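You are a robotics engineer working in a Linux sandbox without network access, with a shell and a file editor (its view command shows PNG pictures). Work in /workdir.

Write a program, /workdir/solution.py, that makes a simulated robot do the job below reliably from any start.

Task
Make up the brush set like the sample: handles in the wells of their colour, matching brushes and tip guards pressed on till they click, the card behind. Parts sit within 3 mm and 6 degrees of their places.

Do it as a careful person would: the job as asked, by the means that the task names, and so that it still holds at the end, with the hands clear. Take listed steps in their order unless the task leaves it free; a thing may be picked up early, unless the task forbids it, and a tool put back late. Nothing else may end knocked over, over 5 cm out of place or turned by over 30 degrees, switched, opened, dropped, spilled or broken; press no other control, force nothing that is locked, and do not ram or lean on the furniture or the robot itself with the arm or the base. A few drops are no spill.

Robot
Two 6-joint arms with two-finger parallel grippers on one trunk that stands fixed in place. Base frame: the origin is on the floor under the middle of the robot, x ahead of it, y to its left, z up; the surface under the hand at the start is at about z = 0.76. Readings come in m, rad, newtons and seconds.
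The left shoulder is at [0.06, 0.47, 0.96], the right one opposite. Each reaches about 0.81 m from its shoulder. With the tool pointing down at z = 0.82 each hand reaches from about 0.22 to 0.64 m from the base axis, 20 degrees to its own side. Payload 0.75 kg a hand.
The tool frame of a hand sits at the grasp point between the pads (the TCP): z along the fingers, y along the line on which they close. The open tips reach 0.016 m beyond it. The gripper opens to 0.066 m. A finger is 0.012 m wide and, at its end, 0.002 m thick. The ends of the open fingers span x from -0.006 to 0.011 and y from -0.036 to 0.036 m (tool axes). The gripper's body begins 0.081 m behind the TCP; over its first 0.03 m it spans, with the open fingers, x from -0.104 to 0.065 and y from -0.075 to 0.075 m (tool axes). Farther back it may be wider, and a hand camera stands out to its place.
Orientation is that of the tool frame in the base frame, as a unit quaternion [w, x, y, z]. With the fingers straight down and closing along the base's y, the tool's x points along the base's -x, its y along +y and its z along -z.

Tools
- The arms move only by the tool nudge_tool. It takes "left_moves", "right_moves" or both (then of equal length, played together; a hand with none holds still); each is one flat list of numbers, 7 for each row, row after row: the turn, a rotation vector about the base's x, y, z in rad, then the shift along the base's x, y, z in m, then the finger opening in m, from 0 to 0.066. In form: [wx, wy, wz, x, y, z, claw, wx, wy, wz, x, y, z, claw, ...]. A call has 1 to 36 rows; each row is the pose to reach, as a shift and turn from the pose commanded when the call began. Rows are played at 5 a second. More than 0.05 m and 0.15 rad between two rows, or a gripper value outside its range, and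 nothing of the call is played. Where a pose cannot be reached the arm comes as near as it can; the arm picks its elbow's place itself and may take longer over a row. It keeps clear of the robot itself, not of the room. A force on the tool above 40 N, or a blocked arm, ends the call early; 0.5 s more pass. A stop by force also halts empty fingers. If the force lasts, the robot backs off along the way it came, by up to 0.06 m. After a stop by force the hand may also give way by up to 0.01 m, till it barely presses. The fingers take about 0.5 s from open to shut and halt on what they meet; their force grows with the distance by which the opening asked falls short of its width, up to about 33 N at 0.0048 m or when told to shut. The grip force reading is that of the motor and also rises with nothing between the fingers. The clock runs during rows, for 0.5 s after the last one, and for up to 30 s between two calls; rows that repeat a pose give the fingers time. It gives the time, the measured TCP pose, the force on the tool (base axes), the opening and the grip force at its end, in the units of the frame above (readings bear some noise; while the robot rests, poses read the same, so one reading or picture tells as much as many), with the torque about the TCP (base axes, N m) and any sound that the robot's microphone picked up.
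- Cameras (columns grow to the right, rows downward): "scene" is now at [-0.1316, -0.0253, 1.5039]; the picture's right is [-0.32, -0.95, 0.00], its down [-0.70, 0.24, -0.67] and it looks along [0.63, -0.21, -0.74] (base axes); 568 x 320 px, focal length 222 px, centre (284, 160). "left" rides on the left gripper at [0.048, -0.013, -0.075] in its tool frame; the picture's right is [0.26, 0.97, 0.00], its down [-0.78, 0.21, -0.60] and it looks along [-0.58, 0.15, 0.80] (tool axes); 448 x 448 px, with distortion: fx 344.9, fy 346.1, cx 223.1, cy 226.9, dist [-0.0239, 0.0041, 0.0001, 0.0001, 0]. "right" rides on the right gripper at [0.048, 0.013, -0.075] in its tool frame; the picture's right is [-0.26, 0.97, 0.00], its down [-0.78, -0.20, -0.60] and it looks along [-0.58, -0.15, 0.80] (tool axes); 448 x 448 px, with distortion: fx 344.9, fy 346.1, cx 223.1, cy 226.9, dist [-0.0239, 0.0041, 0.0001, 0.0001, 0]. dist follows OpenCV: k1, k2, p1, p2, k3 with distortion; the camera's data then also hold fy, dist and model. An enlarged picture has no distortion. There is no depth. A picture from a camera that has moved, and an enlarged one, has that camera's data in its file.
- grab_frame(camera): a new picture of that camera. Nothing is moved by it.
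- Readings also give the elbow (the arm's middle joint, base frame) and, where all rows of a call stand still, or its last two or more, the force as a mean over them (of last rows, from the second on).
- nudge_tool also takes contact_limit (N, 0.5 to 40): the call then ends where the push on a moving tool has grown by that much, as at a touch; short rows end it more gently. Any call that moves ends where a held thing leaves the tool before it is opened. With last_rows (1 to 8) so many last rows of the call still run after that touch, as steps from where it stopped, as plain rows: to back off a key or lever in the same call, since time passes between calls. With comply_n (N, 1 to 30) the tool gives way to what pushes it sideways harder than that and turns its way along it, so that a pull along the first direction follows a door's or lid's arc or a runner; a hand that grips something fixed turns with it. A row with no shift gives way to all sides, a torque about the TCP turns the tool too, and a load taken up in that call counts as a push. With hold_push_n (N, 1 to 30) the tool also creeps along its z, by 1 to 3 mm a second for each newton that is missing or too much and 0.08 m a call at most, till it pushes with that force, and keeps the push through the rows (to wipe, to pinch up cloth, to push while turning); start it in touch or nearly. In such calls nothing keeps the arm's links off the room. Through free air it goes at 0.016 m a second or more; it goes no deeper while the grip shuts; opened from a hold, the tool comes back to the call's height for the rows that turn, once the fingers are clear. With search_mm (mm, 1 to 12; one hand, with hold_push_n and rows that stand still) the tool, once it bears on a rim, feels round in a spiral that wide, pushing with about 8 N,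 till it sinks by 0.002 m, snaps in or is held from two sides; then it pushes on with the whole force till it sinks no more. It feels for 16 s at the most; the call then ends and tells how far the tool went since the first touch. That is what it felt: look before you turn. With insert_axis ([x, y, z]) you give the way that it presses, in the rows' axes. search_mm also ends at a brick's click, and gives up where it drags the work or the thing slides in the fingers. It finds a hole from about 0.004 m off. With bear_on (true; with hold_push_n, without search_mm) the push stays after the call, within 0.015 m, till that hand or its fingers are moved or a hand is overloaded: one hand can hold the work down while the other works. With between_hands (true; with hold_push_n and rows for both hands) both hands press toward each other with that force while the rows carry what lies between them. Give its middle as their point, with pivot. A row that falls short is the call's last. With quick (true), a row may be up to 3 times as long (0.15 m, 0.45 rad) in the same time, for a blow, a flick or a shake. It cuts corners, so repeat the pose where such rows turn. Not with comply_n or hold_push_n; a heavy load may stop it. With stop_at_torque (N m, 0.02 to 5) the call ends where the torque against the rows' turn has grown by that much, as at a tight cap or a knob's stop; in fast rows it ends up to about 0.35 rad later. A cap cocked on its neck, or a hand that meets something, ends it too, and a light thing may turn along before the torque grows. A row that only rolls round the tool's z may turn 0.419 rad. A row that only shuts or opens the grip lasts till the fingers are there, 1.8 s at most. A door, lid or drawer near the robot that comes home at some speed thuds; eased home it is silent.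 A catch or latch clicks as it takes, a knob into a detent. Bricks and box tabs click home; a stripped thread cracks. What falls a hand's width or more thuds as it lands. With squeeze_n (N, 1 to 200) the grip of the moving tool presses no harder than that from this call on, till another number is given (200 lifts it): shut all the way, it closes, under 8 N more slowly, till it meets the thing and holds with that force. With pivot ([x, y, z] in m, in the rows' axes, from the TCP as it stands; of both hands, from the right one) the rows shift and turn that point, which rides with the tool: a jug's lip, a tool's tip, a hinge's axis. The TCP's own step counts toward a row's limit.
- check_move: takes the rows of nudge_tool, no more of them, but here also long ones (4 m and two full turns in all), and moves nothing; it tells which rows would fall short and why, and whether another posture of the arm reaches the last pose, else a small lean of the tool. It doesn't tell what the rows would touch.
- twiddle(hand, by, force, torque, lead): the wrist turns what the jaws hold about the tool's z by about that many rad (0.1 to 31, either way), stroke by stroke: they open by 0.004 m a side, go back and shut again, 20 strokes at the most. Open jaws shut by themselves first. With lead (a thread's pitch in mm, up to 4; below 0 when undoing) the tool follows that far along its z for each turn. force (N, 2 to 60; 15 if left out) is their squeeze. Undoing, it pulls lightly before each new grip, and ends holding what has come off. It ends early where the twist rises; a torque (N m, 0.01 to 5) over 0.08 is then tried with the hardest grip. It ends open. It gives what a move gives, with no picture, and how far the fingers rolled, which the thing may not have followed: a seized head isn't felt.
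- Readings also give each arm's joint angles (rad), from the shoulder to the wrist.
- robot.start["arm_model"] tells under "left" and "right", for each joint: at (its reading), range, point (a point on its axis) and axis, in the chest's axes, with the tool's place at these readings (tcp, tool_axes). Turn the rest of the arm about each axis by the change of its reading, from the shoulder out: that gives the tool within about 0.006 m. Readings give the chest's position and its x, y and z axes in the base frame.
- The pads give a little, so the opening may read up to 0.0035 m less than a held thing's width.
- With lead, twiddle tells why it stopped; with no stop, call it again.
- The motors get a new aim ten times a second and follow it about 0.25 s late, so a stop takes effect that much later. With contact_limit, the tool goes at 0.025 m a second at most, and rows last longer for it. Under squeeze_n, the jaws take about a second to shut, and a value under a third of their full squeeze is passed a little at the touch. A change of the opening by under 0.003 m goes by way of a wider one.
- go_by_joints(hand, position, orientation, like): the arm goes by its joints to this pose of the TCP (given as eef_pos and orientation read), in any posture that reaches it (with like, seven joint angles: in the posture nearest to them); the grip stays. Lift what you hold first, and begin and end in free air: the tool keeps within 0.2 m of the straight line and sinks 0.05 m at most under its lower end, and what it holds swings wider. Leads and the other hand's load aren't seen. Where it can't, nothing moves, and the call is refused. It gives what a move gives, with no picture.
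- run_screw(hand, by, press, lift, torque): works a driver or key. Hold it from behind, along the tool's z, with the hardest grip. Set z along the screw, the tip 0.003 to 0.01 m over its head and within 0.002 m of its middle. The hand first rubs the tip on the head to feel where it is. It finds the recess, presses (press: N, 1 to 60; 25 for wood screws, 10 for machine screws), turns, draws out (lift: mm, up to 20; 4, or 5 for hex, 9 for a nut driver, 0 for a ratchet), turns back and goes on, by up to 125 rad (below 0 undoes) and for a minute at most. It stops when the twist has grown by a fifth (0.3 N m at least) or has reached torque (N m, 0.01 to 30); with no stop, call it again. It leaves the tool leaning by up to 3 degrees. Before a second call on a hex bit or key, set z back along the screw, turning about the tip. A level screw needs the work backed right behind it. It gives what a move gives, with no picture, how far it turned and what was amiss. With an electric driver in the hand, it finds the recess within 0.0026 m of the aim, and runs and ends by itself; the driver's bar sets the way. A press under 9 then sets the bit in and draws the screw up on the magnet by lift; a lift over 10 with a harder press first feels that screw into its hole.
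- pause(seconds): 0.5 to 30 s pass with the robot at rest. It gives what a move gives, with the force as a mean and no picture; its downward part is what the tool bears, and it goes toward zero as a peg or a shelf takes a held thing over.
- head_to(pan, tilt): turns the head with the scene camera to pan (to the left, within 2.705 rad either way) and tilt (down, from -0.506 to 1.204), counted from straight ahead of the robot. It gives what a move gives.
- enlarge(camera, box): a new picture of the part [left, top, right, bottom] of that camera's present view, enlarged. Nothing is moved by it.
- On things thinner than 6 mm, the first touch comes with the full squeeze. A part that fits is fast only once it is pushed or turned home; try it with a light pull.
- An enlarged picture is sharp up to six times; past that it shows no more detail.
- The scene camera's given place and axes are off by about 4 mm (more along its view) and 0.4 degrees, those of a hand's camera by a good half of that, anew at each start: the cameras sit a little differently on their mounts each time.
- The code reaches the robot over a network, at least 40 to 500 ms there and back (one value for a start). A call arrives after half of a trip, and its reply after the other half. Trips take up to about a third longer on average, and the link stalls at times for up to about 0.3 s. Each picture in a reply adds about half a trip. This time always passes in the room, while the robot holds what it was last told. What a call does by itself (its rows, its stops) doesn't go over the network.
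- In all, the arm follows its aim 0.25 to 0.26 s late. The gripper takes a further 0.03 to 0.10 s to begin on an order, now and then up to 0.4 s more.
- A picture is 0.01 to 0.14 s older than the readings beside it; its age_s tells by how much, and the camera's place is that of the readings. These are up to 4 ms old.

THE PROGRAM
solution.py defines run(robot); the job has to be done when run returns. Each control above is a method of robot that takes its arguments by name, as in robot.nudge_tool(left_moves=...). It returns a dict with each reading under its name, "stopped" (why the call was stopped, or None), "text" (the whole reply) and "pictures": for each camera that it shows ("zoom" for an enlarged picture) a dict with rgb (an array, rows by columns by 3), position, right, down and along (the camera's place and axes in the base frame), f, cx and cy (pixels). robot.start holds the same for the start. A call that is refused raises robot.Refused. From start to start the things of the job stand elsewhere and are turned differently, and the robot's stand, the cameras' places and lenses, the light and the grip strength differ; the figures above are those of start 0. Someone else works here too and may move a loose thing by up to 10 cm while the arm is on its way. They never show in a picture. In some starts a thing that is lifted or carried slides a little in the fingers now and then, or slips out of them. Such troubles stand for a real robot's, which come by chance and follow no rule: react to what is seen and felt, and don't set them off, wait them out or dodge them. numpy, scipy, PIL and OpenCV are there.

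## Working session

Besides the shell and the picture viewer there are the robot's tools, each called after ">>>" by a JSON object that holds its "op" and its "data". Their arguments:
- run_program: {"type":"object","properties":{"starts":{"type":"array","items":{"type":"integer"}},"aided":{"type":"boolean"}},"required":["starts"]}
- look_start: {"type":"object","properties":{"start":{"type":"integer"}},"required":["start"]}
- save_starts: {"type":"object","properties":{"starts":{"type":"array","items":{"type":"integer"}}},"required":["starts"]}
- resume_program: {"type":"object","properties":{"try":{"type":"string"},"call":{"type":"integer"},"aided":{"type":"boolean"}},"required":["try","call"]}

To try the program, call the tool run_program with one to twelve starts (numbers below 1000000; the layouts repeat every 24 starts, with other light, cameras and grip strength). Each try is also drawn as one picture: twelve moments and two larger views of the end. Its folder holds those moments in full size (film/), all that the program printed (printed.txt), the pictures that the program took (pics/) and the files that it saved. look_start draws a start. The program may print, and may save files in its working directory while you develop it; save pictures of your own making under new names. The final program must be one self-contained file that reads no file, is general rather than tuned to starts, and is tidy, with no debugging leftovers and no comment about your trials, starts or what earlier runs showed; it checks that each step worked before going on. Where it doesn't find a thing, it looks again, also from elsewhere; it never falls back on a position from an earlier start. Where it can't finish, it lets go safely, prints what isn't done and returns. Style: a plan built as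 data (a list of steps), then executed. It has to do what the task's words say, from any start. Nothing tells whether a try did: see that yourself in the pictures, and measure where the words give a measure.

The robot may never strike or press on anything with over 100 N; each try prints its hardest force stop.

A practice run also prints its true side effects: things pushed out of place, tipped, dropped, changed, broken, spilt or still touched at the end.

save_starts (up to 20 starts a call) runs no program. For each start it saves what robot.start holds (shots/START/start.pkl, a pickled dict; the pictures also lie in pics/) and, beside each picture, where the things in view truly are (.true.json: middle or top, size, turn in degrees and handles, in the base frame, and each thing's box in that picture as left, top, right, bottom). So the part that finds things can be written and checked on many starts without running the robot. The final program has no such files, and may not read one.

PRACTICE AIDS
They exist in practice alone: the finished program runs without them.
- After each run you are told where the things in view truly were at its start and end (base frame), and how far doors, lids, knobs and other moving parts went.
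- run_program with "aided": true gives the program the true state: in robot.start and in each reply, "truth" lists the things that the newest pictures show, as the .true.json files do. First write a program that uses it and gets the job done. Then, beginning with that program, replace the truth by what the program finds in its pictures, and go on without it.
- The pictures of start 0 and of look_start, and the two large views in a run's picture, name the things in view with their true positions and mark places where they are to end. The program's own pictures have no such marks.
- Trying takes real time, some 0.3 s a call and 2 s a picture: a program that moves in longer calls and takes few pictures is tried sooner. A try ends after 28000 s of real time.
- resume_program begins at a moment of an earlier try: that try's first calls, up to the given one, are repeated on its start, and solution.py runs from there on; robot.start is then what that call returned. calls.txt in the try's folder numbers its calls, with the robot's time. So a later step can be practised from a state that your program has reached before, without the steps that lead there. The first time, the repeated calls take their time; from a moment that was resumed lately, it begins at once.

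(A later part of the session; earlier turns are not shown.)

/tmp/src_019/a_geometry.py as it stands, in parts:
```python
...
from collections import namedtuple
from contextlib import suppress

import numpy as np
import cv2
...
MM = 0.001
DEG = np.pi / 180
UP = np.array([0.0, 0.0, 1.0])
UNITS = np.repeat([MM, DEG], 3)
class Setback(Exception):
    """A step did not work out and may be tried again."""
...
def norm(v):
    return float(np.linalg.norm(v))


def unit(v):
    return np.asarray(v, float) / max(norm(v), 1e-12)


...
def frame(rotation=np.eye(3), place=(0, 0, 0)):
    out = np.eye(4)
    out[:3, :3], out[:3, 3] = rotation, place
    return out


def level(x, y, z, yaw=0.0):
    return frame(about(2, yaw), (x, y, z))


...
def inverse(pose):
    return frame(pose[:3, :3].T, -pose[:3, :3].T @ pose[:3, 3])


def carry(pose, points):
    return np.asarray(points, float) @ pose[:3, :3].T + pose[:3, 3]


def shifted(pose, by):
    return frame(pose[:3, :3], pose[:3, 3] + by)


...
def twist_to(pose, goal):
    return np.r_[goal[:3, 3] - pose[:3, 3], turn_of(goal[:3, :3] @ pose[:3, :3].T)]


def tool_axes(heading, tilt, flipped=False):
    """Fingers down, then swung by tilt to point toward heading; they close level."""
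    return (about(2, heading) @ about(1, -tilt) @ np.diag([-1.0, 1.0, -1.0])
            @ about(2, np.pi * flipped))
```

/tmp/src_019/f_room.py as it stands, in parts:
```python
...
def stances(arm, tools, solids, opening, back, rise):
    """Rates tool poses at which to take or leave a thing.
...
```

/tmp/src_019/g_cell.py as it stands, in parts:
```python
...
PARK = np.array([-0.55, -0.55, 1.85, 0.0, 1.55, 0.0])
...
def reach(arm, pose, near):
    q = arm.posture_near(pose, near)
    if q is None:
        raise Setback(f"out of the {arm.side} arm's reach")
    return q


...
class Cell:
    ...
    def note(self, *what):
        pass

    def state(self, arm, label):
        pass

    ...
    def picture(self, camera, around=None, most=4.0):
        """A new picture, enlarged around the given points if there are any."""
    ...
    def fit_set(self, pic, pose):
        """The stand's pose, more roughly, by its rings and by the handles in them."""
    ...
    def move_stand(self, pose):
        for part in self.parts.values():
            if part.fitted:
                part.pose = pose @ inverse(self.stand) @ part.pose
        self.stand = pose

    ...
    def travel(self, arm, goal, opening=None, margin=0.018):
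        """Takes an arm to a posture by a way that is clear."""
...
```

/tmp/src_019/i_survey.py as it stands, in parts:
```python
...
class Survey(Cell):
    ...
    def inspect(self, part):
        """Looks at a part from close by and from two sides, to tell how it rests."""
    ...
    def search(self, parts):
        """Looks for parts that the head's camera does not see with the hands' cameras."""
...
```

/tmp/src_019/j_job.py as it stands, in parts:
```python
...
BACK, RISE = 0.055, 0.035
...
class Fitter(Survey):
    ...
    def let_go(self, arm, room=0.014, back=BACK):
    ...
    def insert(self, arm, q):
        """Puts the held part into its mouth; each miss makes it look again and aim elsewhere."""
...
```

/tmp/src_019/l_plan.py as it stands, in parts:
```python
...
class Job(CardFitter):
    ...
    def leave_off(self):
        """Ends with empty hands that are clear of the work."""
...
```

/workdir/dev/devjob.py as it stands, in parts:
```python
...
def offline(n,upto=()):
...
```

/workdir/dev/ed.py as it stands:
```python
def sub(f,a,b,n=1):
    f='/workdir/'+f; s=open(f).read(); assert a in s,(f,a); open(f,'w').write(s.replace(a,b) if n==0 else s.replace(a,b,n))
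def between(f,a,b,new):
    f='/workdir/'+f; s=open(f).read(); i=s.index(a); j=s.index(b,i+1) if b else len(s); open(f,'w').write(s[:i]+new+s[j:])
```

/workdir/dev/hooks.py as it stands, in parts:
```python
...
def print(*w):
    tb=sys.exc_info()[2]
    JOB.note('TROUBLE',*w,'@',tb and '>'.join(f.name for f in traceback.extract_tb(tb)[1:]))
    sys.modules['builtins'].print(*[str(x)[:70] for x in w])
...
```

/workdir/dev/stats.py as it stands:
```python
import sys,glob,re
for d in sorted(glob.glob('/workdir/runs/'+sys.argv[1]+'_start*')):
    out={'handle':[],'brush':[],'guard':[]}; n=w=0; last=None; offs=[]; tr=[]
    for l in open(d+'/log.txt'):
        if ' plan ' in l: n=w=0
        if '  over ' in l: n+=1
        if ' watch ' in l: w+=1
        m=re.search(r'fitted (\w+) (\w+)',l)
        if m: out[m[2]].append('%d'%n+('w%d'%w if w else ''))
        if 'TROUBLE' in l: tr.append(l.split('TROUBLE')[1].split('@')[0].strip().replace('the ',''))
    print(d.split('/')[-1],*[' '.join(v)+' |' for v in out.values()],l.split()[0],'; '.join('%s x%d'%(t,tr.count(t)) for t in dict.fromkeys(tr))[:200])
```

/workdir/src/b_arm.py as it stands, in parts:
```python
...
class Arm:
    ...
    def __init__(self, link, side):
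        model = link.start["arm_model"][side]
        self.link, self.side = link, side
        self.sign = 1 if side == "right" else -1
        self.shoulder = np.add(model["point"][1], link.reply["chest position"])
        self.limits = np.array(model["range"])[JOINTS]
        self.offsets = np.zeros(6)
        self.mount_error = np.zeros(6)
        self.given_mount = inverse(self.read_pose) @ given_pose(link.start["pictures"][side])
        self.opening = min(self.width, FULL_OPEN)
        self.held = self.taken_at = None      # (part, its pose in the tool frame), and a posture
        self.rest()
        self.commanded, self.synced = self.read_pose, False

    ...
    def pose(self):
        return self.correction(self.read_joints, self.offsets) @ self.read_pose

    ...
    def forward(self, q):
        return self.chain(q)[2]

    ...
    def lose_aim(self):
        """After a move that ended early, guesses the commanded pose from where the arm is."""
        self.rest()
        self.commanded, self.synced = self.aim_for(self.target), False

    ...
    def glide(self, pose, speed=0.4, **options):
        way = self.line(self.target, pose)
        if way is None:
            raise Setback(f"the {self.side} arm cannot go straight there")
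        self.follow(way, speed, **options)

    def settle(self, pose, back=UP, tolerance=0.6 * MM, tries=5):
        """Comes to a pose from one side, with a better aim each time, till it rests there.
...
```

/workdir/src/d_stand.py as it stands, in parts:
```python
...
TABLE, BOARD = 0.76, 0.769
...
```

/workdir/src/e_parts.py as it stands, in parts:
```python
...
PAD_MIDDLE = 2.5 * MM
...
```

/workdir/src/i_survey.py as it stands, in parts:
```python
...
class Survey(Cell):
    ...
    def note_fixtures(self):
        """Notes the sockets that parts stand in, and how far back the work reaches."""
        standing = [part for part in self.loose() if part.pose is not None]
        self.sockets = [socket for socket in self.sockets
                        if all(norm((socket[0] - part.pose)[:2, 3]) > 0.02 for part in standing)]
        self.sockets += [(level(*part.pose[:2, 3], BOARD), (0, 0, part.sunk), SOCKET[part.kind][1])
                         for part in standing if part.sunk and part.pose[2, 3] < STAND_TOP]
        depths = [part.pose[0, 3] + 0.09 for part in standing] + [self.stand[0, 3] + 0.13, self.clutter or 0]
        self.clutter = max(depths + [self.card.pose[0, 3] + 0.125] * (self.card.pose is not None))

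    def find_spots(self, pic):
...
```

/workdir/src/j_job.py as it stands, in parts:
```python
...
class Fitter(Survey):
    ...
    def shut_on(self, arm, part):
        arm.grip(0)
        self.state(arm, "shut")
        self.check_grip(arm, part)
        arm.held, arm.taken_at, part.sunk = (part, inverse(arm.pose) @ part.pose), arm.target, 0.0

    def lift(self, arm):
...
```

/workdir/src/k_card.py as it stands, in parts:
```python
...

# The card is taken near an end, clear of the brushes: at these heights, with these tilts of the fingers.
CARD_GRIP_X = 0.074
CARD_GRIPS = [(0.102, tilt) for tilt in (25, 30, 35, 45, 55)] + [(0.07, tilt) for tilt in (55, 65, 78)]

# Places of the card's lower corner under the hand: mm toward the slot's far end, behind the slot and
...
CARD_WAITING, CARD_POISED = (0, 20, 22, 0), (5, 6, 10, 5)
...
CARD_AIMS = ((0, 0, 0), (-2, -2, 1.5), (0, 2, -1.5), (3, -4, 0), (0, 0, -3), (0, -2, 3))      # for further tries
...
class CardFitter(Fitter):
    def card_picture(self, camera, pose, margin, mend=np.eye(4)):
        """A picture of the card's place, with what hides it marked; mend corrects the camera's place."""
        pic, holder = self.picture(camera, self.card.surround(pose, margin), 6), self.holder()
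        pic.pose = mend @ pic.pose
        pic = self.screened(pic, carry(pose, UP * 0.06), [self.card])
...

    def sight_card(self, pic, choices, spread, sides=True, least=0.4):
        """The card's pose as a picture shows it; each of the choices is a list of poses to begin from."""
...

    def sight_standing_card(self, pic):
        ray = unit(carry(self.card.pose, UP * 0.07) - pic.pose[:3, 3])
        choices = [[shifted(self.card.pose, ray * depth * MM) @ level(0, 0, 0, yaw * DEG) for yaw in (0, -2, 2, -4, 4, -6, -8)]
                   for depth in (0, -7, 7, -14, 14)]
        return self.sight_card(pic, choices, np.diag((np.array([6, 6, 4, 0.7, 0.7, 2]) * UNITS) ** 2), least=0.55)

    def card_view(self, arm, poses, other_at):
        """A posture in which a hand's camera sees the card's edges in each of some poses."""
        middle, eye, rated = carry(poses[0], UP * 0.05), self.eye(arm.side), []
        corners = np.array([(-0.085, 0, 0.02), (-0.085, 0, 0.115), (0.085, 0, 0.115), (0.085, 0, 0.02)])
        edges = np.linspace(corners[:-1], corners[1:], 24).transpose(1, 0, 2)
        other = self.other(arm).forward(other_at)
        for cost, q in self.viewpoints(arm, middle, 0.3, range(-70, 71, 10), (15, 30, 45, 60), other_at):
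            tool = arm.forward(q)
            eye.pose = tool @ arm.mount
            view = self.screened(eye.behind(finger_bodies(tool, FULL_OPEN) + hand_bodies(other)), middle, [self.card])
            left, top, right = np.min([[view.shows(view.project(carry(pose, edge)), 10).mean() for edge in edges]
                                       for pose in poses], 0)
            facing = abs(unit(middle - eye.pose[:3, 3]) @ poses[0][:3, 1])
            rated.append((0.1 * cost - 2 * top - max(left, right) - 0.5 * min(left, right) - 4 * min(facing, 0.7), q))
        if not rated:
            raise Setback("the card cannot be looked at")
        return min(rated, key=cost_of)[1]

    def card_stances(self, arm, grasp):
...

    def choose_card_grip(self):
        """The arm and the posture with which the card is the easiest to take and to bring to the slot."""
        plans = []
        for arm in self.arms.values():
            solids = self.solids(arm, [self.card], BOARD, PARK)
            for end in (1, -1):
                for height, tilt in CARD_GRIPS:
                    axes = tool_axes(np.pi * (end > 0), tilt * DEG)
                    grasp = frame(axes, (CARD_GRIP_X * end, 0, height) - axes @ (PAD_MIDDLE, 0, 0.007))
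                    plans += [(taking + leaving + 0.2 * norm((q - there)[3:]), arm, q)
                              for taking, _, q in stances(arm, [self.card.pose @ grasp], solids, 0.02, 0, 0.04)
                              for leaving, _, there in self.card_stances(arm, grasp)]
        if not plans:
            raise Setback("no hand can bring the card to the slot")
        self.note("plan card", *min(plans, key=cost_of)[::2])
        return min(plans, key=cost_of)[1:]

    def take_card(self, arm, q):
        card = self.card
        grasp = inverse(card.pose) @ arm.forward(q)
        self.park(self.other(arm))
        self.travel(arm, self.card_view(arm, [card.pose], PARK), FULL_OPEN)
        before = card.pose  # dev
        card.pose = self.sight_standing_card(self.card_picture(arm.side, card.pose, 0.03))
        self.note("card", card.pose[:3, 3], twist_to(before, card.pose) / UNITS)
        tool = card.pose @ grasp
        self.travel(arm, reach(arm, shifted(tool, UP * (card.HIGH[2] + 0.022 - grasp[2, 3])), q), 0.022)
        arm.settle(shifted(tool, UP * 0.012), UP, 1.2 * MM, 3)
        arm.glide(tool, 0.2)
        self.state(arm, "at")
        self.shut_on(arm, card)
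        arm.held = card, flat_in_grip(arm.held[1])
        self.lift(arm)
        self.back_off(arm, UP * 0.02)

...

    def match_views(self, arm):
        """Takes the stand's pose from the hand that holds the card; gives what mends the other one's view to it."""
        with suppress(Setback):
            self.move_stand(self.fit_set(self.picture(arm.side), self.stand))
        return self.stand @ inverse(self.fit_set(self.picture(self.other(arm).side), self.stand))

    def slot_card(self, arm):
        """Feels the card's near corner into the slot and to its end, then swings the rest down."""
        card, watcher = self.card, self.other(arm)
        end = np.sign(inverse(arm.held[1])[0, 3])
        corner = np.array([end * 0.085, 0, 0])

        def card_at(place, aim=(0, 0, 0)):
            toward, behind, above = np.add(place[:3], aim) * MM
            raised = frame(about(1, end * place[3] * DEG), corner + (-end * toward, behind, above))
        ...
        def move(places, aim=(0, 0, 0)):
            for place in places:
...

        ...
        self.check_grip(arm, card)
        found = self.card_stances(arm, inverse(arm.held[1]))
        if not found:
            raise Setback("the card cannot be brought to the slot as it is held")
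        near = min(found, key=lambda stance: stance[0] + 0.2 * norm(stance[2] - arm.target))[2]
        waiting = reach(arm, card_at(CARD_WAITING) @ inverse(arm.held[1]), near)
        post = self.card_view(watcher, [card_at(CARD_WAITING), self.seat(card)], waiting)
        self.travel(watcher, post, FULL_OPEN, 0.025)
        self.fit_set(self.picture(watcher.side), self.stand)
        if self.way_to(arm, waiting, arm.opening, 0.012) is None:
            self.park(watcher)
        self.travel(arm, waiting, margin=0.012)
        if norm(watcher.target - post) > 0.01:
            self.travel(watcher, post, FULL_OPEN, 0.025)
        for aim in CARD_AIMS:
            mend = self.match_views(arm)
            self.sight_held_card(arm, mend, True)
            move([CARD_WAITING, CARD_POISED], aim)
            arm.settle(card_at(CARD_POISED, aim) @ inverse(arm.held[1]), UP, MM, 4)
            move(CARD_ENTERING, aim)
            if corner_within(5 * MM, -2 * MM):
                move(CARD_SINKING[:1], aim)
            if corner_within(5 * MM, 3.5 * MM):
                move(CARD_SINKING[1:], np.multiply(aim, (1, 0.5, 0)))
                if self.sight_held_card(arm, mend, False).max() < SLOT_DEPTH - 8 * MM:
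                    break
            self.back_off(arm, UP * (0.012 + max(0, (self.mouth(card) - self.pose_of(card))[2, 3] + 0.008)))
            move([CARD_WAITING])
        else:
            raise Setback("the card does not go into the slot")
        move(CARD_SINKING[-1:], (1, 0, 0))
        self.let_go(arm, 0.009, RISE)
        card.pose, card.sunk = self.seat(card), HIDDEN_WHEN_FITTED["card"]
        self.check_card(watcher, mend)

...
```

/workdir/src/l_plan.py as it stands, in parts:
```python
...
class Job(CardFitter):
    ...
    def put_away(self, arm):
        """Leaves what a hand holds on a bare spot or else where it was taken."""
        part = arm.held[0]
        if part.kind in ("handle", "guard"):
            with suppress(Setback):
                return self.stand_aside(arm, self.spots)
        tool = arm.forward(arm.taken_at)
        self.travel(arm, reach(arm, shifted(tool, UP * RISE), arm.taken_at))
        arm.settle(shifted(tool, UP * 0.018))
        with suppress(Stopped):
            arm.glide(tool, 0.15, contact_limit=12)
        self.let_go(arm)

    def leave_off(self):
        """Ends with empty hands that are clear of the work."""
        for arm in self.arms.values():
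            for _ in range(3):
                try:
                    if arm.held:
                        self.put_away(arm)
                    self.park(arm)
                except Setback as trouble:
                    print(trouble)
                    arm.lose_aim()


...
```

```bash
cd /workdir; for d in runs/019_* runs/020_* runs/021_*; do echo == $d; grep -E "plan card|band|card seen" $d/log.txt | cut -c1-150 | head -4; done
```

```text
== runs/019_start32
 734.0 #417 plan card 5.294 [-0.5,0.7,1.6,0.9,1.4,-2.4]
 781.1 #431 card seen [4.9,-1.1,-0.5,-0.8,-0.3,0.0] off seat [6.9,19.2,44.4,-1.1,-0.4,-0.4]
 793.7 #439 card seen [-0.1,0.0,-0.3,0.0,0.1,-0.0] off seat [1.5,1.7,-1.1,0.2,-0.1,-0.3]
== runs/019_start34
 712.1 #405 plan card 6.594 [0.5,0.5,1.5,-0.5,1.3,2.1]
 761.9 #418 card seen [-0.8,3.2,-1.4,0.0,-0.6,1.6] off seat [-2.9,23.3,40.9,-0.0,-0.4,1.6]
 776.7 #426 card seen [2.8,0.1,2.1,-0.1,-1.6,0.1] off seat [1.9,1.1,2.5,-0.3,-1.7,0.3]
== runs/019_start35
 902.2 #456 plan card 4.297 [0.5,0.6,1.5,-0.5,1.5,2.3]
 927.0 #466 plan card 4.297 [0.5,0.6,1.5,-0.5,1.5,2.3]
 993.5 #482 card seen [1.3,3.0,1.4,-0.2,0.1,0.2] off seat [-1.1,25.6,43.8,-0.0,0.4,0.4]
1008.2 #489 card seen [-1.9,4.1,-0.7,-0.2,0.8,0.1] off seat [-2.4,23.0,41.5,-0.6,1.1,0.3]
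== runs/019_start36
 688.5 #404 plan card 2.479 [0.6,0.8,1.3,-0.7,1.7,2.3]
 749.5 #417 card seen [2.2,-2.8,-1.4,0.1,-0.4,1.1] off seat [1.4,19.7,39.7,0.2,-0.0,1.3]
 761.9 #425 card seen [0.4,0.0,0.7,-0.0,-0.2,0.0] off seat [0.3,2.8,0.7,0.3,-0.1,0.2]
== runs/019_start38
 647.0 #398 plan card 1.872 [0.5,0.5,1.8,-0.8,1.5,2.4]
 689.2 #410 card seen [-1.8,2.3,-0.3,-0.2,-0.1,1.1] off seat [-4.1,25.9,40.3,0.0,0.3,1.2]
 703.0 #418 card seen [2.6,0.1,1.7,-0.1,-1.5,0.0] off seat [1.1,-1.0,0.7,-0.2,-1.4,0.1]
== runs/019_start39
 728.1 #402 plan card 3.018 [0.6,0.4,1.9,-0.8,1.3,2.3]
 785.8 #416 card seen [-12.0,0.1,-8.2,0.6,7.7,0.3] off seat [-14.1,19.8,36.0,0.3,8.0,0.2]
 801.9 #424 card seen [0.1,0.0,1.1,-0.1,-0.1,0.1] off seat [-1.2,0.5,-0.5,-0.1,0.2,0.2]
== runs/019_start40
 853.2 #405 plan card 2.477 [-0.5,0.9,1.5,1.1,1.7,-2.5]
 932.3 #419 card seen [4.5,3.3,-0.6,-0.8,-5.2,0.2] off seat [4.1,19.9,39.4,-1.0,-5.8,0.3]
 950.4 #426 card seen [1.6,0.9,-0.9,1.2,-3.5,0.5] off seat [3.1,19.7,38.5,0.9,-3.8,0.8]
 967.8 #433 card seen [3.2,1.8,-3.7,-0.5,-2.8,-0.1] off seat [4.9,20.4,36.1,-0.6,-3.2,0.1]
== runs/019_start42
== runs/020_start40
 927.4 #427 band [1.1,-0.2,-27.5,-0.0,-2.0,0.0]
 927.4 #427 card seen [-0.9,2.0,-1.0,0.2,-0.9,0.3] off seat [2.1,21.3,7.2,-0.2,-3.4,-0.1]
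 951.3 #439 band [3.1,-0.0,2.4,-0.0,-2.0,0.0]
 951.3 #439 card seen [0.6,-2.6,0.2,-0.1,0.2,0.1] off seat [4.1,17.4,45.1,-0.2,-2.2,0.0]
== runs/021_start37
 715.3 #416 plan card 2.493 [-0.4,1.0,1.2,1.0,1.9,-2.4]
 736.5 #426 plan card 2.498 [-0.4,1.0,1.2,1.0,1.9,-2.4]
 780.0 #443 band [-4.9,-0.1,0.1,-0.0,2.0,-0.0]
 780.0 #443 card seen [0.9,-0.2,0.7,0.5,-1.3,0.7] off seat [-4.8,18.3,43.8,0.0,0.5,1.4]
== runs/021_start43
 769.2 #397 plan card 2.143 [0.7,0.5,1.6,-0.6,1.5,2.4]
== runs/021_start44
 814.5 #417 plan card 2.546 [-0.5,0.9,1.4,1.0,1.8,-2.5]
 885.9 #435 band [2.5,0.0,0.0,-0.0,0.0,0.0]
 885.9 #435 card seen [-2.0,-0.2,-1.5,0.5,0.3,0.5] off seat [-1.6,16.4,40.3,0.1,0.0,1.5]
 911.8 #449 card seen [0.0,-0.1,1.0,0.1,-0.0,0.0] off seat [-0.1,0.2,2.2,0.3,-0.0,0.1]
== runs/021_start45
 658.8 #375 plan card 2.229 [-0.6,0.8,1.6,-2.1,-1.7,0.6]
 691.8 #389 plan card 2.228 [-0.6,0.8,1.6,-2.1,-1.7,0.6]
 730.0 #405 band [-10.0,-0.0,-0.1,-0.0,-0.0,0.0]
 730.0 #405 card seen [0.2,-0.1,-0.6,0.5,0.0,-0.2] off seat [-7.0,22.9,42.4,0.5,-0.4,0.0]
== runs/021_start46
 619.6 #368 plan card 3.039 [0.7,0.6,1.5,-0.6,1.6,2.4]
== runs/021_start47
 708.8 #405 plan card 2.588 [0.6,0.7,1.3,-0.6,1.6,2.3]
 889.3 #475 plan card 2.657 [0.6,0.7,1.3,-0.6,1.6,2.3]
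1083.7 #548 plan card 2.673 [0.6,0.7,1.3,-0.6,1.6,2.3]
== runs/021_start64
 676.9 #398 plan card 2.479 [-0.5,0.9,1.6,1.1,1.7,-2.5]
 750.4 #417 band [-5.0,-0.0,-2.5,0.0,-0.0,-0.0]
 750.4 #417 card seen [1.9,0.1,2.5,-0.3,0.2,0.1] off seat [-1.7,16.5,40.3,-0.2,0.0,0.4]
 769.6 #429 card seen [-2.3,-0.0,3.2,-0.0,1.9,0.0] off seat [-0.5,-0.7,3.3,-0.0,1.8,0.2]
== runs/021_start66
 856.6 #405 plan card 2.23 [-0.4,0.8,1.6,1.1,1.7,-2.5]
 911.9 #421 band [9.9,0.1,-24.5,0.1,-8.0,-0.0]
 911.9 #421 card seen [-1.9,-0.3,2.1,0.1,0.3,0.9] off seat [7.9,18.7,19.5,0.3,-7.8,1.4]
 938.0 #433 card seen [-0.1,-0.1,0.8,0.2,0.1,0.0] off seat [-0.2,-0.6,1.1,0.4,0.3,0.5]
```

```bash
cd /workdir/dev; cat core.py | head -30; cat > t45.py <<'E'
from devjob import *
import time
for n in map(int,sys.argv[1:]):
    j=offline(n,('handle','brush','guard')); out=[]
    t=time.time()
    for height,tilts in ((0.102,(25,30,35,45,55)),(0.086,(35,45,55,65)),(0.07,(45,55,65,78))):
        best=(99,)
        for arm in j.arms.values():
            solids=j.solids(arm,[j.card],BOARD,PARK)
            for end in (1,-1):
                for tilt in tilts:
                    axes = tool_axes(np.pi * (end > 0), tilt * DEG)
                    grasp = frame(axes, (CARD_GRIP_X * end, 0, height) - axes @ (PAD_MIDDLE, 0, 0.007))
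                    for taking,_,q in stances(arm,[j.card.pose@grasp],solids,0.033,0,0.04):
                        for leaving,_,there in j.card_stances(arm,grasp):
                            best=min(best,(round(taking+leaving+0.2*norm((q-there)[3:]),1),arm.side,end,tilt))
        out.append((height,best))
    print(n,out,'%.1fs'%(time.time()-t))
E
python3 t45.py $(seq 0 23)
```

```text
import glob,pickle,json,sys,time
for _f in sorted(glob.glob('/workdir/src/[a-y]_*.py')): exec(compile(open(_f).read(),_f,'exec'))
np.set_printoptions(linewidth=200,suppress=True,precision=4)
class Fake:
    def __init__(s,n): s.start=pickle.load(open(f'/workdir/shots/{n}/start.pkl','rb'))
def truth(s):
    T={}
    for c in('scene','left','right'):
        for t in json.load(open(f'/workdir/shots/{s}/pics/000_{c}.true.json'))['things']: T[t['name']]=t
    return T
0 [(0.102, (np.float64(5.5), 'right', -1, 35)), (0.086, (np.float64(5.3), 'right', -1, 35)), (0.07, (np.float64(5.3), 'right', 1, 55))] 0.4s
1 [(0.102, (np.float64(8.6), 'right', -1, 30)), (0.086, (np.float64(9.2), 'right', -1, 35)), (0.07, (99,))] 0.2s
2 [(0.102, (np.float64(6.6), 'right', 1, 55)), (0.086, (np.float64(5.5), 'right', 1, 65)), (0.07, (np.float64(4.1), 'right', 1, 65))] 0.3s
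3 [(0.102, (np.float64(6.6), 'right', 1, 55)), (0.086, (np.float64(5.5), 'right', 1, 65)), (0.07, (np.float64(5.0), 'right', 1, 55))] 0.4s
4 [(0.102, (np.float64(3.9), 'right', -1, 55)), (0.086, (np.float64(7.0), 'right', -1, 55)), (0.07, (99,))] 0.3s
5 [(0.102, (np.float64(6.5), 'right', 1, 55)), (0.086, (np.float64(5.5), 'right', 1, 65)), (0.07, (np.float64(4.9), 'right', 1, 55))] 0.3s
6 [(0.102, (np.float64(6.7), 'right', -1, 30)), (0.086, (np.float64(5.9), 'right', 1, 65)), (0.07, (np.float64(5.3), 'right', 1, 55))] 0.5s
7 [(0.102, (np.float64(3.5), 'right', -1, 45)), (0.086, (np.float64(4.3), 'right', -1, 35)), (0.07, (np.float64(7.2), 'right', 1, 55))] 0.5s
8 [(0.102, (np.float64(6.7), 'right', -1, 35)), (0.086, (np.float64(5.8), 'right', 1, 65)), (0.07, (np.float64(5.2), 'right', 1, 65))] 0.5s
9 [(0.102, (np.float64(6.8), 'right', 1, 55)), (0.086, (np.float64(6.5), 'right', 1, 65)), (0.07, (np.float64(5.0), 'right', 1, 55))] 0.3s
10 [(0.102, (np.float64(6.6), 'right', -1, 30)), (0.086, (99,)), (0.07, (99,))] 0.2s
11 [(0.102, (np.float64(4.3), 'right', -1, 35)), (0.086, (np.float64(4.3), 'right', -1, 35)), (0.07, (99,))] 0.3s
12 [(0.102, (np.float64(2.3), 'right', -1, 55)), (0.086, (np.float64(2.9), 'right', -1, 45)), (0.07, (np.float64(3.9), 'right', -1, 45))] 0.4s
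13 [(0.102, (np.float64(6.3), 'right', 1, 55)), (0.086, (np.float64(5.4), 'right', 1, 65)), (0.07, (np.float64(2.4), 'right', 1, 78))] 0.3s
14 [(0.102, (np.float64(1.9), 'right', -1, 55)), (0.086, (np.float64(1.9), 'right', -1, 55)), (0.07, (np.float64(3.4), 'right', -1, 45))] 0.3s
15 [(0.102, (np.float64(3.0), 'right', -1, 45)), (0.086, (np.float64(4.4), 'right', -1, 35)), (0.07, (np.float64(7.4), 'right', 1, 55))] 0.3s
16 [(0.102, (np.float64(6.4), 'right', 1, 55)), (0.086, (np.float64(5.2), 'right', 1, 65)), (0.07, (np.float64(2.4), 'right', 1, 78))] 0.2s
17 [(0.102, (np.float64(6.2), 'right', 1, 55)), (0.086, (np.float64(5.2), 'right', 1, 65)), (0.07, (np.float64(2.2), 'right', 1, 78))] 0.3s
18 [(0.102, (np.float64(6.2), 'right', 1, 55)), (0.086, (np.float64(5.2), 'right', 1, 65)), (0.07, (np.float64(2.3), 'right', 1, 78))] 0.2s
19 [(0.102, (np.float64(2.2), 'right', -1, 45)), (0.086, (np.float64(3.5), 'right', -1, 35)), (0.07, (99,))] 0.2s
20 [(0.102, (np.float64(6.4), 'right', 1, 55)), (0.086, (np.float64(5.6), 'right', 1, 65)), (0.07, (np.float64(2.6), 'right', 1, 78))] 0.2s
21 [(0.102, (np.float64(6.3), 'right', 1, 55)), (0.086, (np.float64(5.2), 'right', 1, 65)), (0.07, (np.float64(2.4), 'right', 1, 78))] 0.3s
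22 [(0.102, (np.float64(3.0), 'right', -1, 45)), (0.086, (np.float64(4.4), 'right', -1, 35)), (0.07, (np.float64(6.6), 'right', 1, 55))] 0.3s
23 [(0.102, (np.float64(2.7), 'right', -1, 45)), (0.086, (np.float64(2.8), 'right', -1, 45)), (0.07, (np.float64(5.1), 'right', -1, 45))] 0.2s
```

```bash
cd /workdir; for p in 016 017 018 019 021; do python3 dev/stats.py $p; done 2>&1 | cut -c1-330
```

```text
Traceback (most recent call last):
  File "/workdir/dev/stats.py", line 11, in <module>
    print(d.split('/')[-1],*[' '.join(v)+' |' for v in out.values()],l.split()[0],'; '.join('%s x%d'%(t,tr.count(t)) for t in dict.fromkeys(tr))[:200])
                                                                     ^
NameError: name 'l' is not defined
017_start0 3w3 1 1 1 | 1 1 1 1 | 1w3 1w2 1w2 1w2 | 781.9 right arm was stopped: out of reach x1
017_start1 1 1 1 1 | 1 1 1 1 | 1w2 1w2 1w2 1w2 | 867.9 
017_start13 1 1 1 1 | 1 1 1 1 | 1w2 1w2 1w2 1w2 | 770.2 
017_start17 1 1 2w1 1 | 1 1 1 |  | 771.0 no hand can get at blue brush x16; not done: press brushes into handles x1; not done: press tip guards onto brushes x1; not done: stand card in slot behind them x1
018_start26 1 1 1 1 | 1 1 1 1 | 1w2 1w2 1w2 1w2 | 704.2 
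018_start27 1 1 2w1 1 | 1 1 2w1 1 | 1w2 1w2 1w2 1w2 | 808.5 
018_start28 1 1 1 |  |  | 892.5 blue handle is not in hand x3; blue handle is not where it seemed to be x1; blue handle is not to be found x12; not done: put handles into wells of their colour x1; not done: press brushes into handle
018_start29 2w1 2w1 1 1 | 1 1 1 1 | 1w2 1w2 1w2 1w2 | 858.0 card is not where it should be x1
018_start30 1 1 1 4w5 | 1 1 1 1 | 21w6 1w1 1w2 1w2 | 1294.4 blue brush does not look as it should x1; blue handle is not where it was x2; red guard does not go in x4; green guard is not where it was x1; right arm could not follow x3
018_start31 1 1 1 1 | 1 2w1 1 1 | 1w2 1w2 1w2 1w2 | 802.4 stand is not where it was x16
018_start33 1 1 1 1 | 1 1 1 1 | 1w2 1w2 1w2 1w2 | 763.4 
018_start41 3w3 1 1 1 | 1 1 1 1 | 1w2 1w2 1w2 1w2 | 832.7 blue guard is not where it was x1
019_start32 1 2w1 1 1 | 1 1 1 1 | 1w2 1w2 1w2 1w2 | 814.2 blue guard is not where it was x1
019_start34 2w1 1 1 1 | 1 1 1 1 | 1w2 1w2 1w2 1w2 | 793.1 green guard is not where it was x1
019_start35 1 1 1 1 | 1 1 1 1 | 1w2 1w2 3w4 1w2 | 1057.0 right arm could not follow x1
019_start36 1 1 1 1 | 1 1 1 1 | 1w2 1w2 1w2 1w2 | 779.7 blue handle does not look as it should x1
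019_start38 1 1 1 1 | 1 1 1 2w1 | 1w2 1w2 1w2 1w2 | 721.1 left arm could not follow x1
019_start39 1 1 1 1 | 1 1 1 1 | 1w2 1w2 1w2 1w2 | 821.2 green guard is not where it was x1
019_start40 1 2w1 1 1 | 1 1 2w1 1 | 1w2 1w2 1w2 1w2 | 1442.5 card does not go into slot x1; card cannot be brought to slot as it is held x2; card is not where it should be x8; no hand can bring card to slot x5; not done: stand card in slot behind them x1
019_start42  |  |  | 835.1 left hand cannot see stand x16; not done: learn where hands truly are x1; not done: put handles into wells of their colour x1; not done: press brushes into handles x1; not done: press tip guards onto 
021_start37 1 1 1 1 | 1 1 1 1 | 1w2 1w2 1w2 1w2 | 816.7 green guard is not where it was x1; card is not where it should be x1
021_start43 1 1 1 2w1 | 1 1 1 1 | 1w2 1w2 1w2 1w2 | 959.9 red guard is not where it was x1; stand is not where it was x3
021_start44 1 1 2w1 2w1 | 1 1 1 1 | 1w2 1w2 1w2 1w2 | 930.7 
021_start45 1 1 1 1 | 1 1 1 1 | 1w2 1w2 1w2 1w2 | 771.8 right arm was stopped: stopped in row 5 (right hand): force on tool passed its limit at 40 N (readings are from after stop); commanded pose is now measured one x1
021_start46 1 1 1 1 | 1 1 1 1 | 1w2 1w2 1w2 1w2 | 808.9 stand is not where it was x3
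021_start47 1 1 1 1 | 1 1 1 1 | 1w2 1w2 1w2 1w2 | 1270.6 stand is not where it was x9
021_start64 1 1 1 1 | 1 1 2w1 1 | 1w2 1w2 1w2 1w2 | 786.2 
021_start66 2w1 1 1 1 | 1 1 2w1 1 | 1w2 1w2 1w2 1w2 | 959.6 
```

```bash
cd /workdir; grep -B12 -A3 "is not in the hand" runs/018_start28/log.txt | cut -c1-170 | head -60; python3 - <<'E'
import glob,re
import numpy as np
for d in sorted(glob.glob('/workdir/runs/01[789]_*')+glob.glob('/workdir/runs/021_*')):
    out=[]
    for l in open(d+'/log.txt'):
        m=re.search(r'([\d.]+) #\d+ held (\w+ \w+) \[(.*?)\]',l)
        if m:
            v=np.array(m[3].split(','),float)
            if np.linalg.norm(v[:3])>7: out.append(f'{m[1]} {m[2]} {v}')
    if out: print(d[-11:],out)
E
```

```text
 124.0 #78   down e [0.6,0.3,1.7] w19.0 F [-1.2,0.4,10.5] off [1.2,-0.1,-26.3]
 125.0 #79   press 4 e [0.7,0.4,1.5] w18.8 F [-1.5,-2.0,13.9] off [1.4,0.1,-26.5]
 129.7 #84 sight red handle [0.3610,-0.2207,0.7685] [-0.4,-0.3,-1.5,0.0,0.4,-0.0] 0.8468
 129.7 #84 fitted red handle [1.3,-0.1,0.1,-0.7,0.0,-109.4]
 129.7 #84 CHECKPOINT
 129.7 #84 plan blue handle left 4.949 [0.9,0.8,1.2,-0.9,1.2,1.8] 0.016 None
 142.8 #87 sight blue handle [0.5017,0.1226,0.7675] [-5.2,6.5,-1.5,0.0,0.5,0.0] 1
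 145.9 #89 settle left 0 [-0.6,1.3,0.8] [-2.4,-7.5,8.3,6.8,-5.3,0.6] [0.0,0.0,0.0,0.0,0.0,0.0] [1.0,-1.0,1.0,1.0,1.0,-1.0]
 147.8 #90 settle left 1 [0.8,1.0,0.0] [-2.4,-2.5,4.3,-0.2,-7.3,-1.4] [1.5,4.8,-5.3,-3.9,3.1,-0.9] [1.0,-1.0,1.0,1.0,1.0,-1.0]
 147.8 #91 sight blue handle [0.5012,0.1225,0.7674] [-0.1,0.2,-0.3,-0.2,0.1,-0.0] 0.9776
 149.1 #92   at e [0.6,0.8,-0.7] w37.0 F [-5.3,5.5,1.3] 
 150.5 #93   shut e [1.4,-0.1,-0.6] w16.4 F [-5.1,7.0,2.3] 
 150.5 #93 TROUBLE the blue handle is not in the hand @ fit_next>grasp>shut_on>check_grip
 155.1 #96 CHECKPOINT
 155.1 #96 SURVEY
 160.8 #101 stand score 3.156
--
 236.2 #148 found blue handle [0.4992,0.1210,0.7690] True 0.013 0.9275
 240.3 #150 sight blue handle [0.5012,0.1215,0.7664] [-1.0,2.1,1.9,-0.5,0.7,0.0] 1
 240.3 #150 CHECKPOINT
 240.3 #150 plan blue handle left 4.881 [0.9,0.7,1.5,-1.0,0.8,1.8] 0.016 None
 243.7 #152 sight blue handle [0.5005,0.1212,0.7667] [-0.6,-0.3,0.4,0.2,0.3,-0.0] 0.9774
 246.8 #154 settle left 0 [-1.1,1.2,-1.2] [-2.0,-3.3,7.9,3.2,-8.0,4.4] [0.0,0.0,0.0,0.0,0.0,0.0] [1.0,-1.0,1.0,1.0,1.0,-1.0]
 248.6 #155 settle left 1 [0.7802,0.7188,1.0700] [-2.0,-1.3,-4.1,8.2,-1.0,-9.6] [1.0,2.4,-5.6,-1.6,4.5,-3.6] [1.0,-1.0,1.0,1.0,1.0,-1.0]
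 250.4 #156 settle left 2 [0.6,0.8,0.4] [-2.0,0.7,-0.1,-1.8,-1.0,-0.6] [1.9,3.1,-5.4,-3.0,4.7,-1.8] [1.0,-1.0,1.0,1.0,1.0,-1.0]
 250.4 #157 sight blue handle [0.4999,0.1210,0.7671] [-0.1,0.0,0.1,-0.2,0.2,-0.0] 0.9398
 251.9 #158   at e [0.5,0.3,0.3] w37.0 F [-5.4,6.1,2.1] 
 253.3 #159   shut e [1.1,-0.4,0.2] w16.6 F [-5.2,5.8,2.7] 
 254.7 #160   up e [-0.2,1.4,-3.9] w16.4 F [-0.2,0.1,-4.9] 
 254.7 #160 TROUBLE the blue handle is not in the hand @ fit_next>sight_held>check_grip
 257.3 #162 CHECKPOINT
 257.3 #162 SURVEY
 264.4 #167 stand score 3.258
 264.4 #168 set [0.5,0.4,-0.9,0.2,-0.1,0.1] 0.8353
 264.4 #168 found green brush [0.3573,-0.3154,0.7690] True 0.015 0.7314
 264.4 #168 found green guard [0.4092,0.1687,0.7690] True 0 0.613
 264.4 #168 found yellow brush [0.3493,-0.4760,0.7690] True 0.015 0.8616
 264.4 #168 found yellow guard [0.3991,0.0948,0.7690] True 0 0.7425
 264.4 #168 found blue brush [0.3525,-0.4230,0.7690] True 0.015 0.6918
 264.4 #168 found blue guard [0.4098,0.0605,0.7690] True 0 0.5669
 264.4 #168 found red brush [0.3542,-0.3690,0.7690] True 0.015 1.006
 264.4 #168 found red guard [0.4106,0.0068,0.7690] True 0 0.8226
 264.4 #168 spots [0.3180,0.0000,0.7690] [0.3200,-0.0360,0.7690] [0.3180,0.0360,0.7690] [0.3240,-0.0720,0.7690] [0.3180,0.0720,0.7690]
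 264.4 #168 TROUBLE the blue handle is not in the hand @ fit_next>sight_held>check_grip
 272.2 #170   > nudge_tool None heard: thud
 272.2 #170 CHECKPOINT
 272.2 #170 SURVEY
```

```bash
cd /workdir/dev; cat ed.py; cat > /tmp/e1.py <<'E'
import sys; sys.path.insert(0,'/workdir/dev')
from ed import *
import os; os.chdir('/workdir/src')
f='k_card.py'
sub(f,'''# The card is taken near an end, clear of the brushes: at these heights, with these tilts of the fingers.
CARD_GRIP_X = 0.074
CARD_GRIPS = [(0.102, tilt) for tilt in (25, 30, 35, 45, 55)] + [(0.07, tilt) for tilt in (55, 65, 78)]
''','''# The card is taken near an end, clear of the brushes, and as low as can be, since it may slide in the
# fingers. Grips: the height on the card, the tilts of the fingers, and a cost.
CARD_GRIP_X = 0.074
CARD_GRIPS = ((0.07, (45, 55, 65, 78), 0), (0.086, (35, 45, 55, 65), 0.2),
              (0.094, (30, 35, 45, 55), 1), (0.102, (25, 30, 35, 45, 55), 3))
CARD_OPENING = 0.032
''')
between(f,'    def choose_card_grip(self):','    def take_card(','''    def choose_card_grip(self):
        """The arm and the posture with which the card is the easiest to take and to bring to the slot."""
        plans = []
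        for arm, end, (height, tilts, cost) in product(self.arms.values(), (1, -1), CARD_GRIPS):
            solids = self.solids(arm, [self.card], BOARD, PARK)
            for tilt in tilts:
                axes = tool_axes(np.pi * (end > 0), tilt * DEG)
                grasp = frame(axes, (CARD_GRIP_X * end, 0, height) - axes @ (PAD_MIDDLE, 0, 0.007))
                for taking, _, q in stances(arm, [self.card.pose @ grasp], solids, CARD_OPENING, 0, 0.04):
                    plans += [(cost + taking + leaving + 0.2 * norm((q - there)[3:]), arm, q)
                              for leaving, _, there in self.card_stances(arm, grasp)]
        if not plans:
            raise Setback("no hand can bring the card to the slot")
        self.note("plan card", *min(plans, key=cost_of)[::2])
        return min(plans, key=cost_of)[1:]

''')
E
python3 - <<'E'
import inspect,sys
sys.path.insert(0,'/workdir/dev')
import ed
print(inspect.getsource(ed))
E
```

```text
def sub(f,a,b,n=1):
    f='/workdir/'+f; s=open(f).read(); assert a in s,(f,a); open(f,'w').write(s.replace(a,b) if n==0 else s.replace(a,b,n))
def between(f,a,b,new):
    f='/workdir/'+f; s=open(f).read(); i=s.index(a); j=s.index(b,i+1) if b else len(s); open(f,'w').write(s[:i]+new+s[j:])
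def sub(f,a,b,n=1):
    f='/workdir/'+f; s=open(f).read(); assert a in s,(f,a); open(f,'w').write(s.replace(a,b) if n==0 else s.replace(a,b,n))
def between(f,a,b,new):
    f='/workdir/'+f; s=open(f).read(); i=s.index(a); j=s.index(b,i+1) if b else len(s); open(f,'w').write(s[:i]+new+s[j:])
```

```bash
cd /workdir/dev; sed -i "s#f='k_card.py'#f='src/k_card.py'#" /tmp/e1.py; cat >> /tmp/e1.py <<'E'
sub('src/a_geometry.py','from contextlib import suppress\n','from contextlib import suppress\nfrom itertools import product\n')
sub(f,'''        before = card.pose  # dev
        card.pose = self.sight_standing_card(self.card_picture(arm.side, card.pose, 0.03))
        self.note("card", card.pose[:3, 3], twist_to(before, card.pose) / UNITS)
''','''        card.pose = self.sight_standing_card(self.card_picture(arm.side, card.pose, 0.03))
        self.note("card", card.pose[:3, 3], "grasp", grasp[:3, 3] / MM, np.arccos(-grasp[2, 2]) / DEG)
''')
sub(f,'''q), 0.022)
        arm.settle''','''q), CARD_OPENING)
        arm.settle''')
between(f,'    def sight_standing_card(','    def card_view(','''    def sight_standing_card(self, pic):
        ray = unit(carry(self.card.pose, UP * 0.07) - pic.pose[:3, 3])
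        turns = [level(0, 0, 0, yaw * DEG) for yaw in (0, -2, 2, -4, 4, -6, -8)]
        choices = [shifted(self.card.pose, ray * depth * MM) @ turns for depth in (0, -7, 7, -14, 14)]
        return self.sight_card(pic, choices, np.diag((np.array([6, 6, 4, 0.7, 0.7, 2]) * UNITS) ** 2), least=0.7)

''')
between(f,'    def match_views(','    def slot_card(','''    def sight_set(self, arm):
        """Measures the stand anew with a hand's camera, if that sees enough of it."""
        with suppress(Setback):
            self.move_stand(self.fit_set(self.picture(arm.side), self.stand))

''')
sub(f,'''        self.fit_set(self.picture(watcher.side), self.stand)
''','''        watched = self.fit_set(self.picture(watcher.side), self.stand)
''')
sub(f,'''        for aim in CARD_AIMS:
            mend = self.match_views(arm)
''','''        self.sight_set(arm)
        mend = self.stand @ inverse(watched)          # makes the watcher's view agree with the holder's
        for aim in CARD_AIMS:
''')
sub(f,'''            move([CARD_WAITING])
        else:''','''            move([CARD_WAITING])
            self.sight_set(arm)
        else:''')
f='src/i_survey.py'
sub(f,'''        depths = [part.pose[0, 3] + 0.09 for part in standing] + [self.stand[0, 3] + 0.13, self.clutter or 0]
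        self.clutter = max(depths + [self.card.pose[0, 3] + 0.125] * (self.card.pose is not None))
''','''        depths = [part.pose[0, 3] + (0.125 if part is self.card else 0.09)
                  for part in standing + [self.card] if part.pose is not None]
        self.clutter = max(depths + [self.stand[0, 3] + 0.13, self.clutter or 0])
''')
sub('src/j_job.py','''        arm.held, arm.taken_at, part.sunk = (part, inverse(arm.pose) @ part.pose), arm.target, 0.0
''','''        arm.held, arm.taken_at = (part, inverse(arm.pose) @ part.pose), (part.pose, arm.target)
        part.sunk = 0.0
''')
sub('src/b_arm.py','''        self.held = self.taken_at = None      # (part, its pose in the tool frame), and a posture
''','''        self.held = None          # a part and its pose in the tool frame
        self.taken_at = None      # that part's pose and the arm's posture when it was taken
''')
f='src/l_plan.py'
between(f,'        tool = arm.forward(arm.taken_at)','    def leave_off(','''        self.put_back(arm)

    def put_back(self, arm):
        """Feels the held part back into the place that it was taken from."""
        home, q = arm.taken_at
        tool = home @ inverse(arm.held[1])
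        self.travel(arm, reach(arm, shifted(tool, UP * RISE), q))
        for aside in (0, 1.5, -1.5, 3, -3, 4.5, -4.5):
            aim = shifted(tool, tool[:3, 1] * aside * MM)
            arm.settle(shifted(aim, UP * 0.018))
            arm.glide(shifted(aim, UP * 0.007), 0.1)
            self.state(arm, "back")
            if (arm.pose - tool)[2, 3] < 0.011:
                break
        with suppress(Stopped):
            arm.glide(aim, 0.15, contact_limit=12)
        self.let_go(arm)

''')
sub(f,'''                except Setback as trouble:
                    print(trouble)
                    arm.lose_aim()''','''                except Exception as trouble:
                    print(trouble)
                    arm.lose_aim()''')
sub(f,'''        except Setback as trouble:
            print(trouble)
            step,''','''        except Exception as trouble:
            print(trouble)
            step,''')
E
python3 /tmp/e1.py; cat > t45.py <<'E'
from devjob import *
import time
for n in map(int,sys.argv[1:]):
    j=offline(n,('handle','brush','guard')); t=time.time()
    j.note=lambda *w: print(n,w[1],end=' ')
    arm,q=j.choose_card_grip(); g=inverse(j.card.pose)@arm.forward(q)
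    print(arm.side,(g[:3,3]/MM).round(),round(np.arccos(-g[2,2])/DEG),'%.1fs'%(time.time()-t))
E
python3 t45.py $(seq 0 23); cat t44.py; sed -n 95,140p ../src/c_vision.py
```

```text
0 5.2716375349077875 right [78. -0. 76.] 55 0.5s
1 9.35196784730951 right [-76.   0.  93.] 35 0.2s
2 4.074747162930375 right [79.  0. 75.] 65 0.4s
3 4.95893640124764 right [78. -0. 76.] 55 0.4s
4 6.399157272549402 right [-78.   0. 100.] 55 0.4s
5 4.89629884774874 right [78.  0. 76.] 55 0.5s
6 5.3035649652505406 right [78.  0. 76.] 55 0.5s
7 4.528895638087884 right [-76.   0.  93.] 35 0.4s
8 5.165517023155238 right [79.  0. 75.] 65 0.4s
9 5.040764304279052 right [78. -0. 76.] 55 0.3s
10 7.872890889358698 right [-75.   0. 101.] 30 0.2s
11 4.51688494780375 right [-76.  -0.  93.] 35 0.2s
12 3.1041254611604434 right [-77.   0.  93.] 45 0.3s
13 2.3639286386207026 right [80.  0. 74.] 78 0.3s
14 2.1149488969104566 right [-78.   0.  92.] 55 0.5s
15 4.5771971259903985 right [-76.   0.  93.] 35 0.6s
16 2.430029850865689 right [80.  0. 74.] 78 0.3s
17 2.2182552520309025 right [80.  0. 74.] 78 0.3s
18 2.2532946201171633 right [80.  0. 74.] 78 0.3s
19 3.743308226012359 right [-76.  -0.  93.] 35 0.2s
20 2.5584101417135283 right [80.  0. 74.] 78 0.3s
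21 2.367752104785376 right [80.  0. 74.] 78 0.3s
22 4.557912029548835 right [-76.   0.  93.] 35 0.3s
23 2.996409998440942 right [-77.   0.  93.] 45 0.2s
from devjob import *
rng=np.random.default_rng(int(sys.argv[1]))
for d in sorted(glob.glob('/workdir/runs/019_start*')+glob.glob('/workdir/runs/021_start*'))[int(sys.argv[1])::2]:
    L=open(d+'/log.txt').read(); m=re.search(r'#(\d+) plan card',L)
    if not m: continue
    cks=sorted(int(re.findall(r'ck_(\d+)',f)[0]) for f in glob.glob(d+'/ck_*'))
    j=loadck(f'{d}/ck_{[c for c in cks if c<int(m[1])][-1]}.pkl'); P=j.card.pose
    f=[f for f in sorted(glob.glob(d+'/raw/*.pkl')) if pickle.load(open(f,'rb'))[2].startswith('card')][0]
    pic,pose,label=loadraw(f); sh=[]; j.drawn=lambda a,b,c,l: sh.append(l[5:])
    t=time.time(); ref=j.sight_standing_card(pic); t=time.time()-t; r=[]
    for k in range(4):
        j.card.pose=twisted(P,rng.normal(0,1,6)*UNITS*[6,6,3,.3,.3,1])
        try: p=j.sight_standing_card(pic); r.append('%.1f'%(norm(carry(p,(.074,0,.09))-carry(ref,(.074,0,.09)))/MM))
        except Setback: r.append('X')
    print(d[-7:],label,fmt(twist_to(P,ref)/UNITS),'%.1fs'%t,*sh,'|',*r,flush=True)
        slope = np.linalg.norm(np.roll(profile, -1, 1) - np.roll(profile, 1, 1), axis=-1)
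        score = slope * (np.abs(steps) <= reach)
        if colour:
            vivid = vividness(profile, colour)
            coloured = vivid > np.clip(0.7 * np.percentile(vivid, 90, axis=1, keepdims=True), PALEST, 1)
            score *= np.any([np.roll(coloured, k, 1) for k in range(4, 5 + int(2 * gloss))], 0)
            score *= ~np.roll(coloured, -4, 1)
        else:
            score = np.minimum(score, 30 + 0.05 * score) * (slope >= np.maximum(np.roll(slope, 1, 1), np.roll(slope, -1, 1)))
            slope = np.minimum(slope, 30 + 0.05 * slope)
        best = (score / (1 + (steps / reach) ** 2)).argmax(1)
        rows = np.arange(len(best))[:, None]
        around = np.clip(best[:, None] + np.arange(-3, 4), 0, len(steps) - 1)
        peak = score[rows[:, 0], best]
        weights = np.maximum(slope[rows, around] - 0.4 * peak[:, None], 0) + 1e-9
        return (weights * steps[around]).sum(1) / weights.sum(1), peak > 8


def circle(radius, centre, count=48):
    angles = np.arange(count) * 2 * np.pi / count
    return np.c_[np.cos(angles), np.sin(angles), 0 * angles] * radius + centre


def fit_edges(pic, pose, spread, borders, first_reach=2.5 * MM):
    """Fits a pose to colour edges.

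    spread is the covariance of the pose's twist; borders(pic, pose) lists (colour, points,
    next points), each pair a short piece of edge with the colour on its right in the picture.
    Returns the pose, the picture's information about it and the share of the edges that fit.
    """
    prior, start = np.linalg.inv(spread), pose
    information, share = np.zeros((6, 6)), 0.0
    scale = pic.scale(pose[:3, 3])
    for least, span in ((4, first_reach), (3, 1.2 * MM), (2, 0.6 * MM), (2, 0.5 * MM)):
        reach = max(least, span * scale)
        points, normals, targets, count = [], [], [], 0
        for colour, here, there in borders(pic, pose):
            pixels = pic.project(carry(pose, here))
            along = pic.project(carry(pose, there)) - pixels
            normal = along[:, ::-1] * [1, -1] / (np.linalg.norm(along, axis=1, keepdims=True) + 1e-9)
            pixels, here = pixels + along / 2, (here + there) / 2
            seen = pic.shows(pixels, 4)
            if seen.any():
                offset, found = pic.edges(pixels[seen], normal[seen], colour, reach, 0.7 * MM * scale)
                points.append(here[seen][found])
                normals.append(normal[seen][found])
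```

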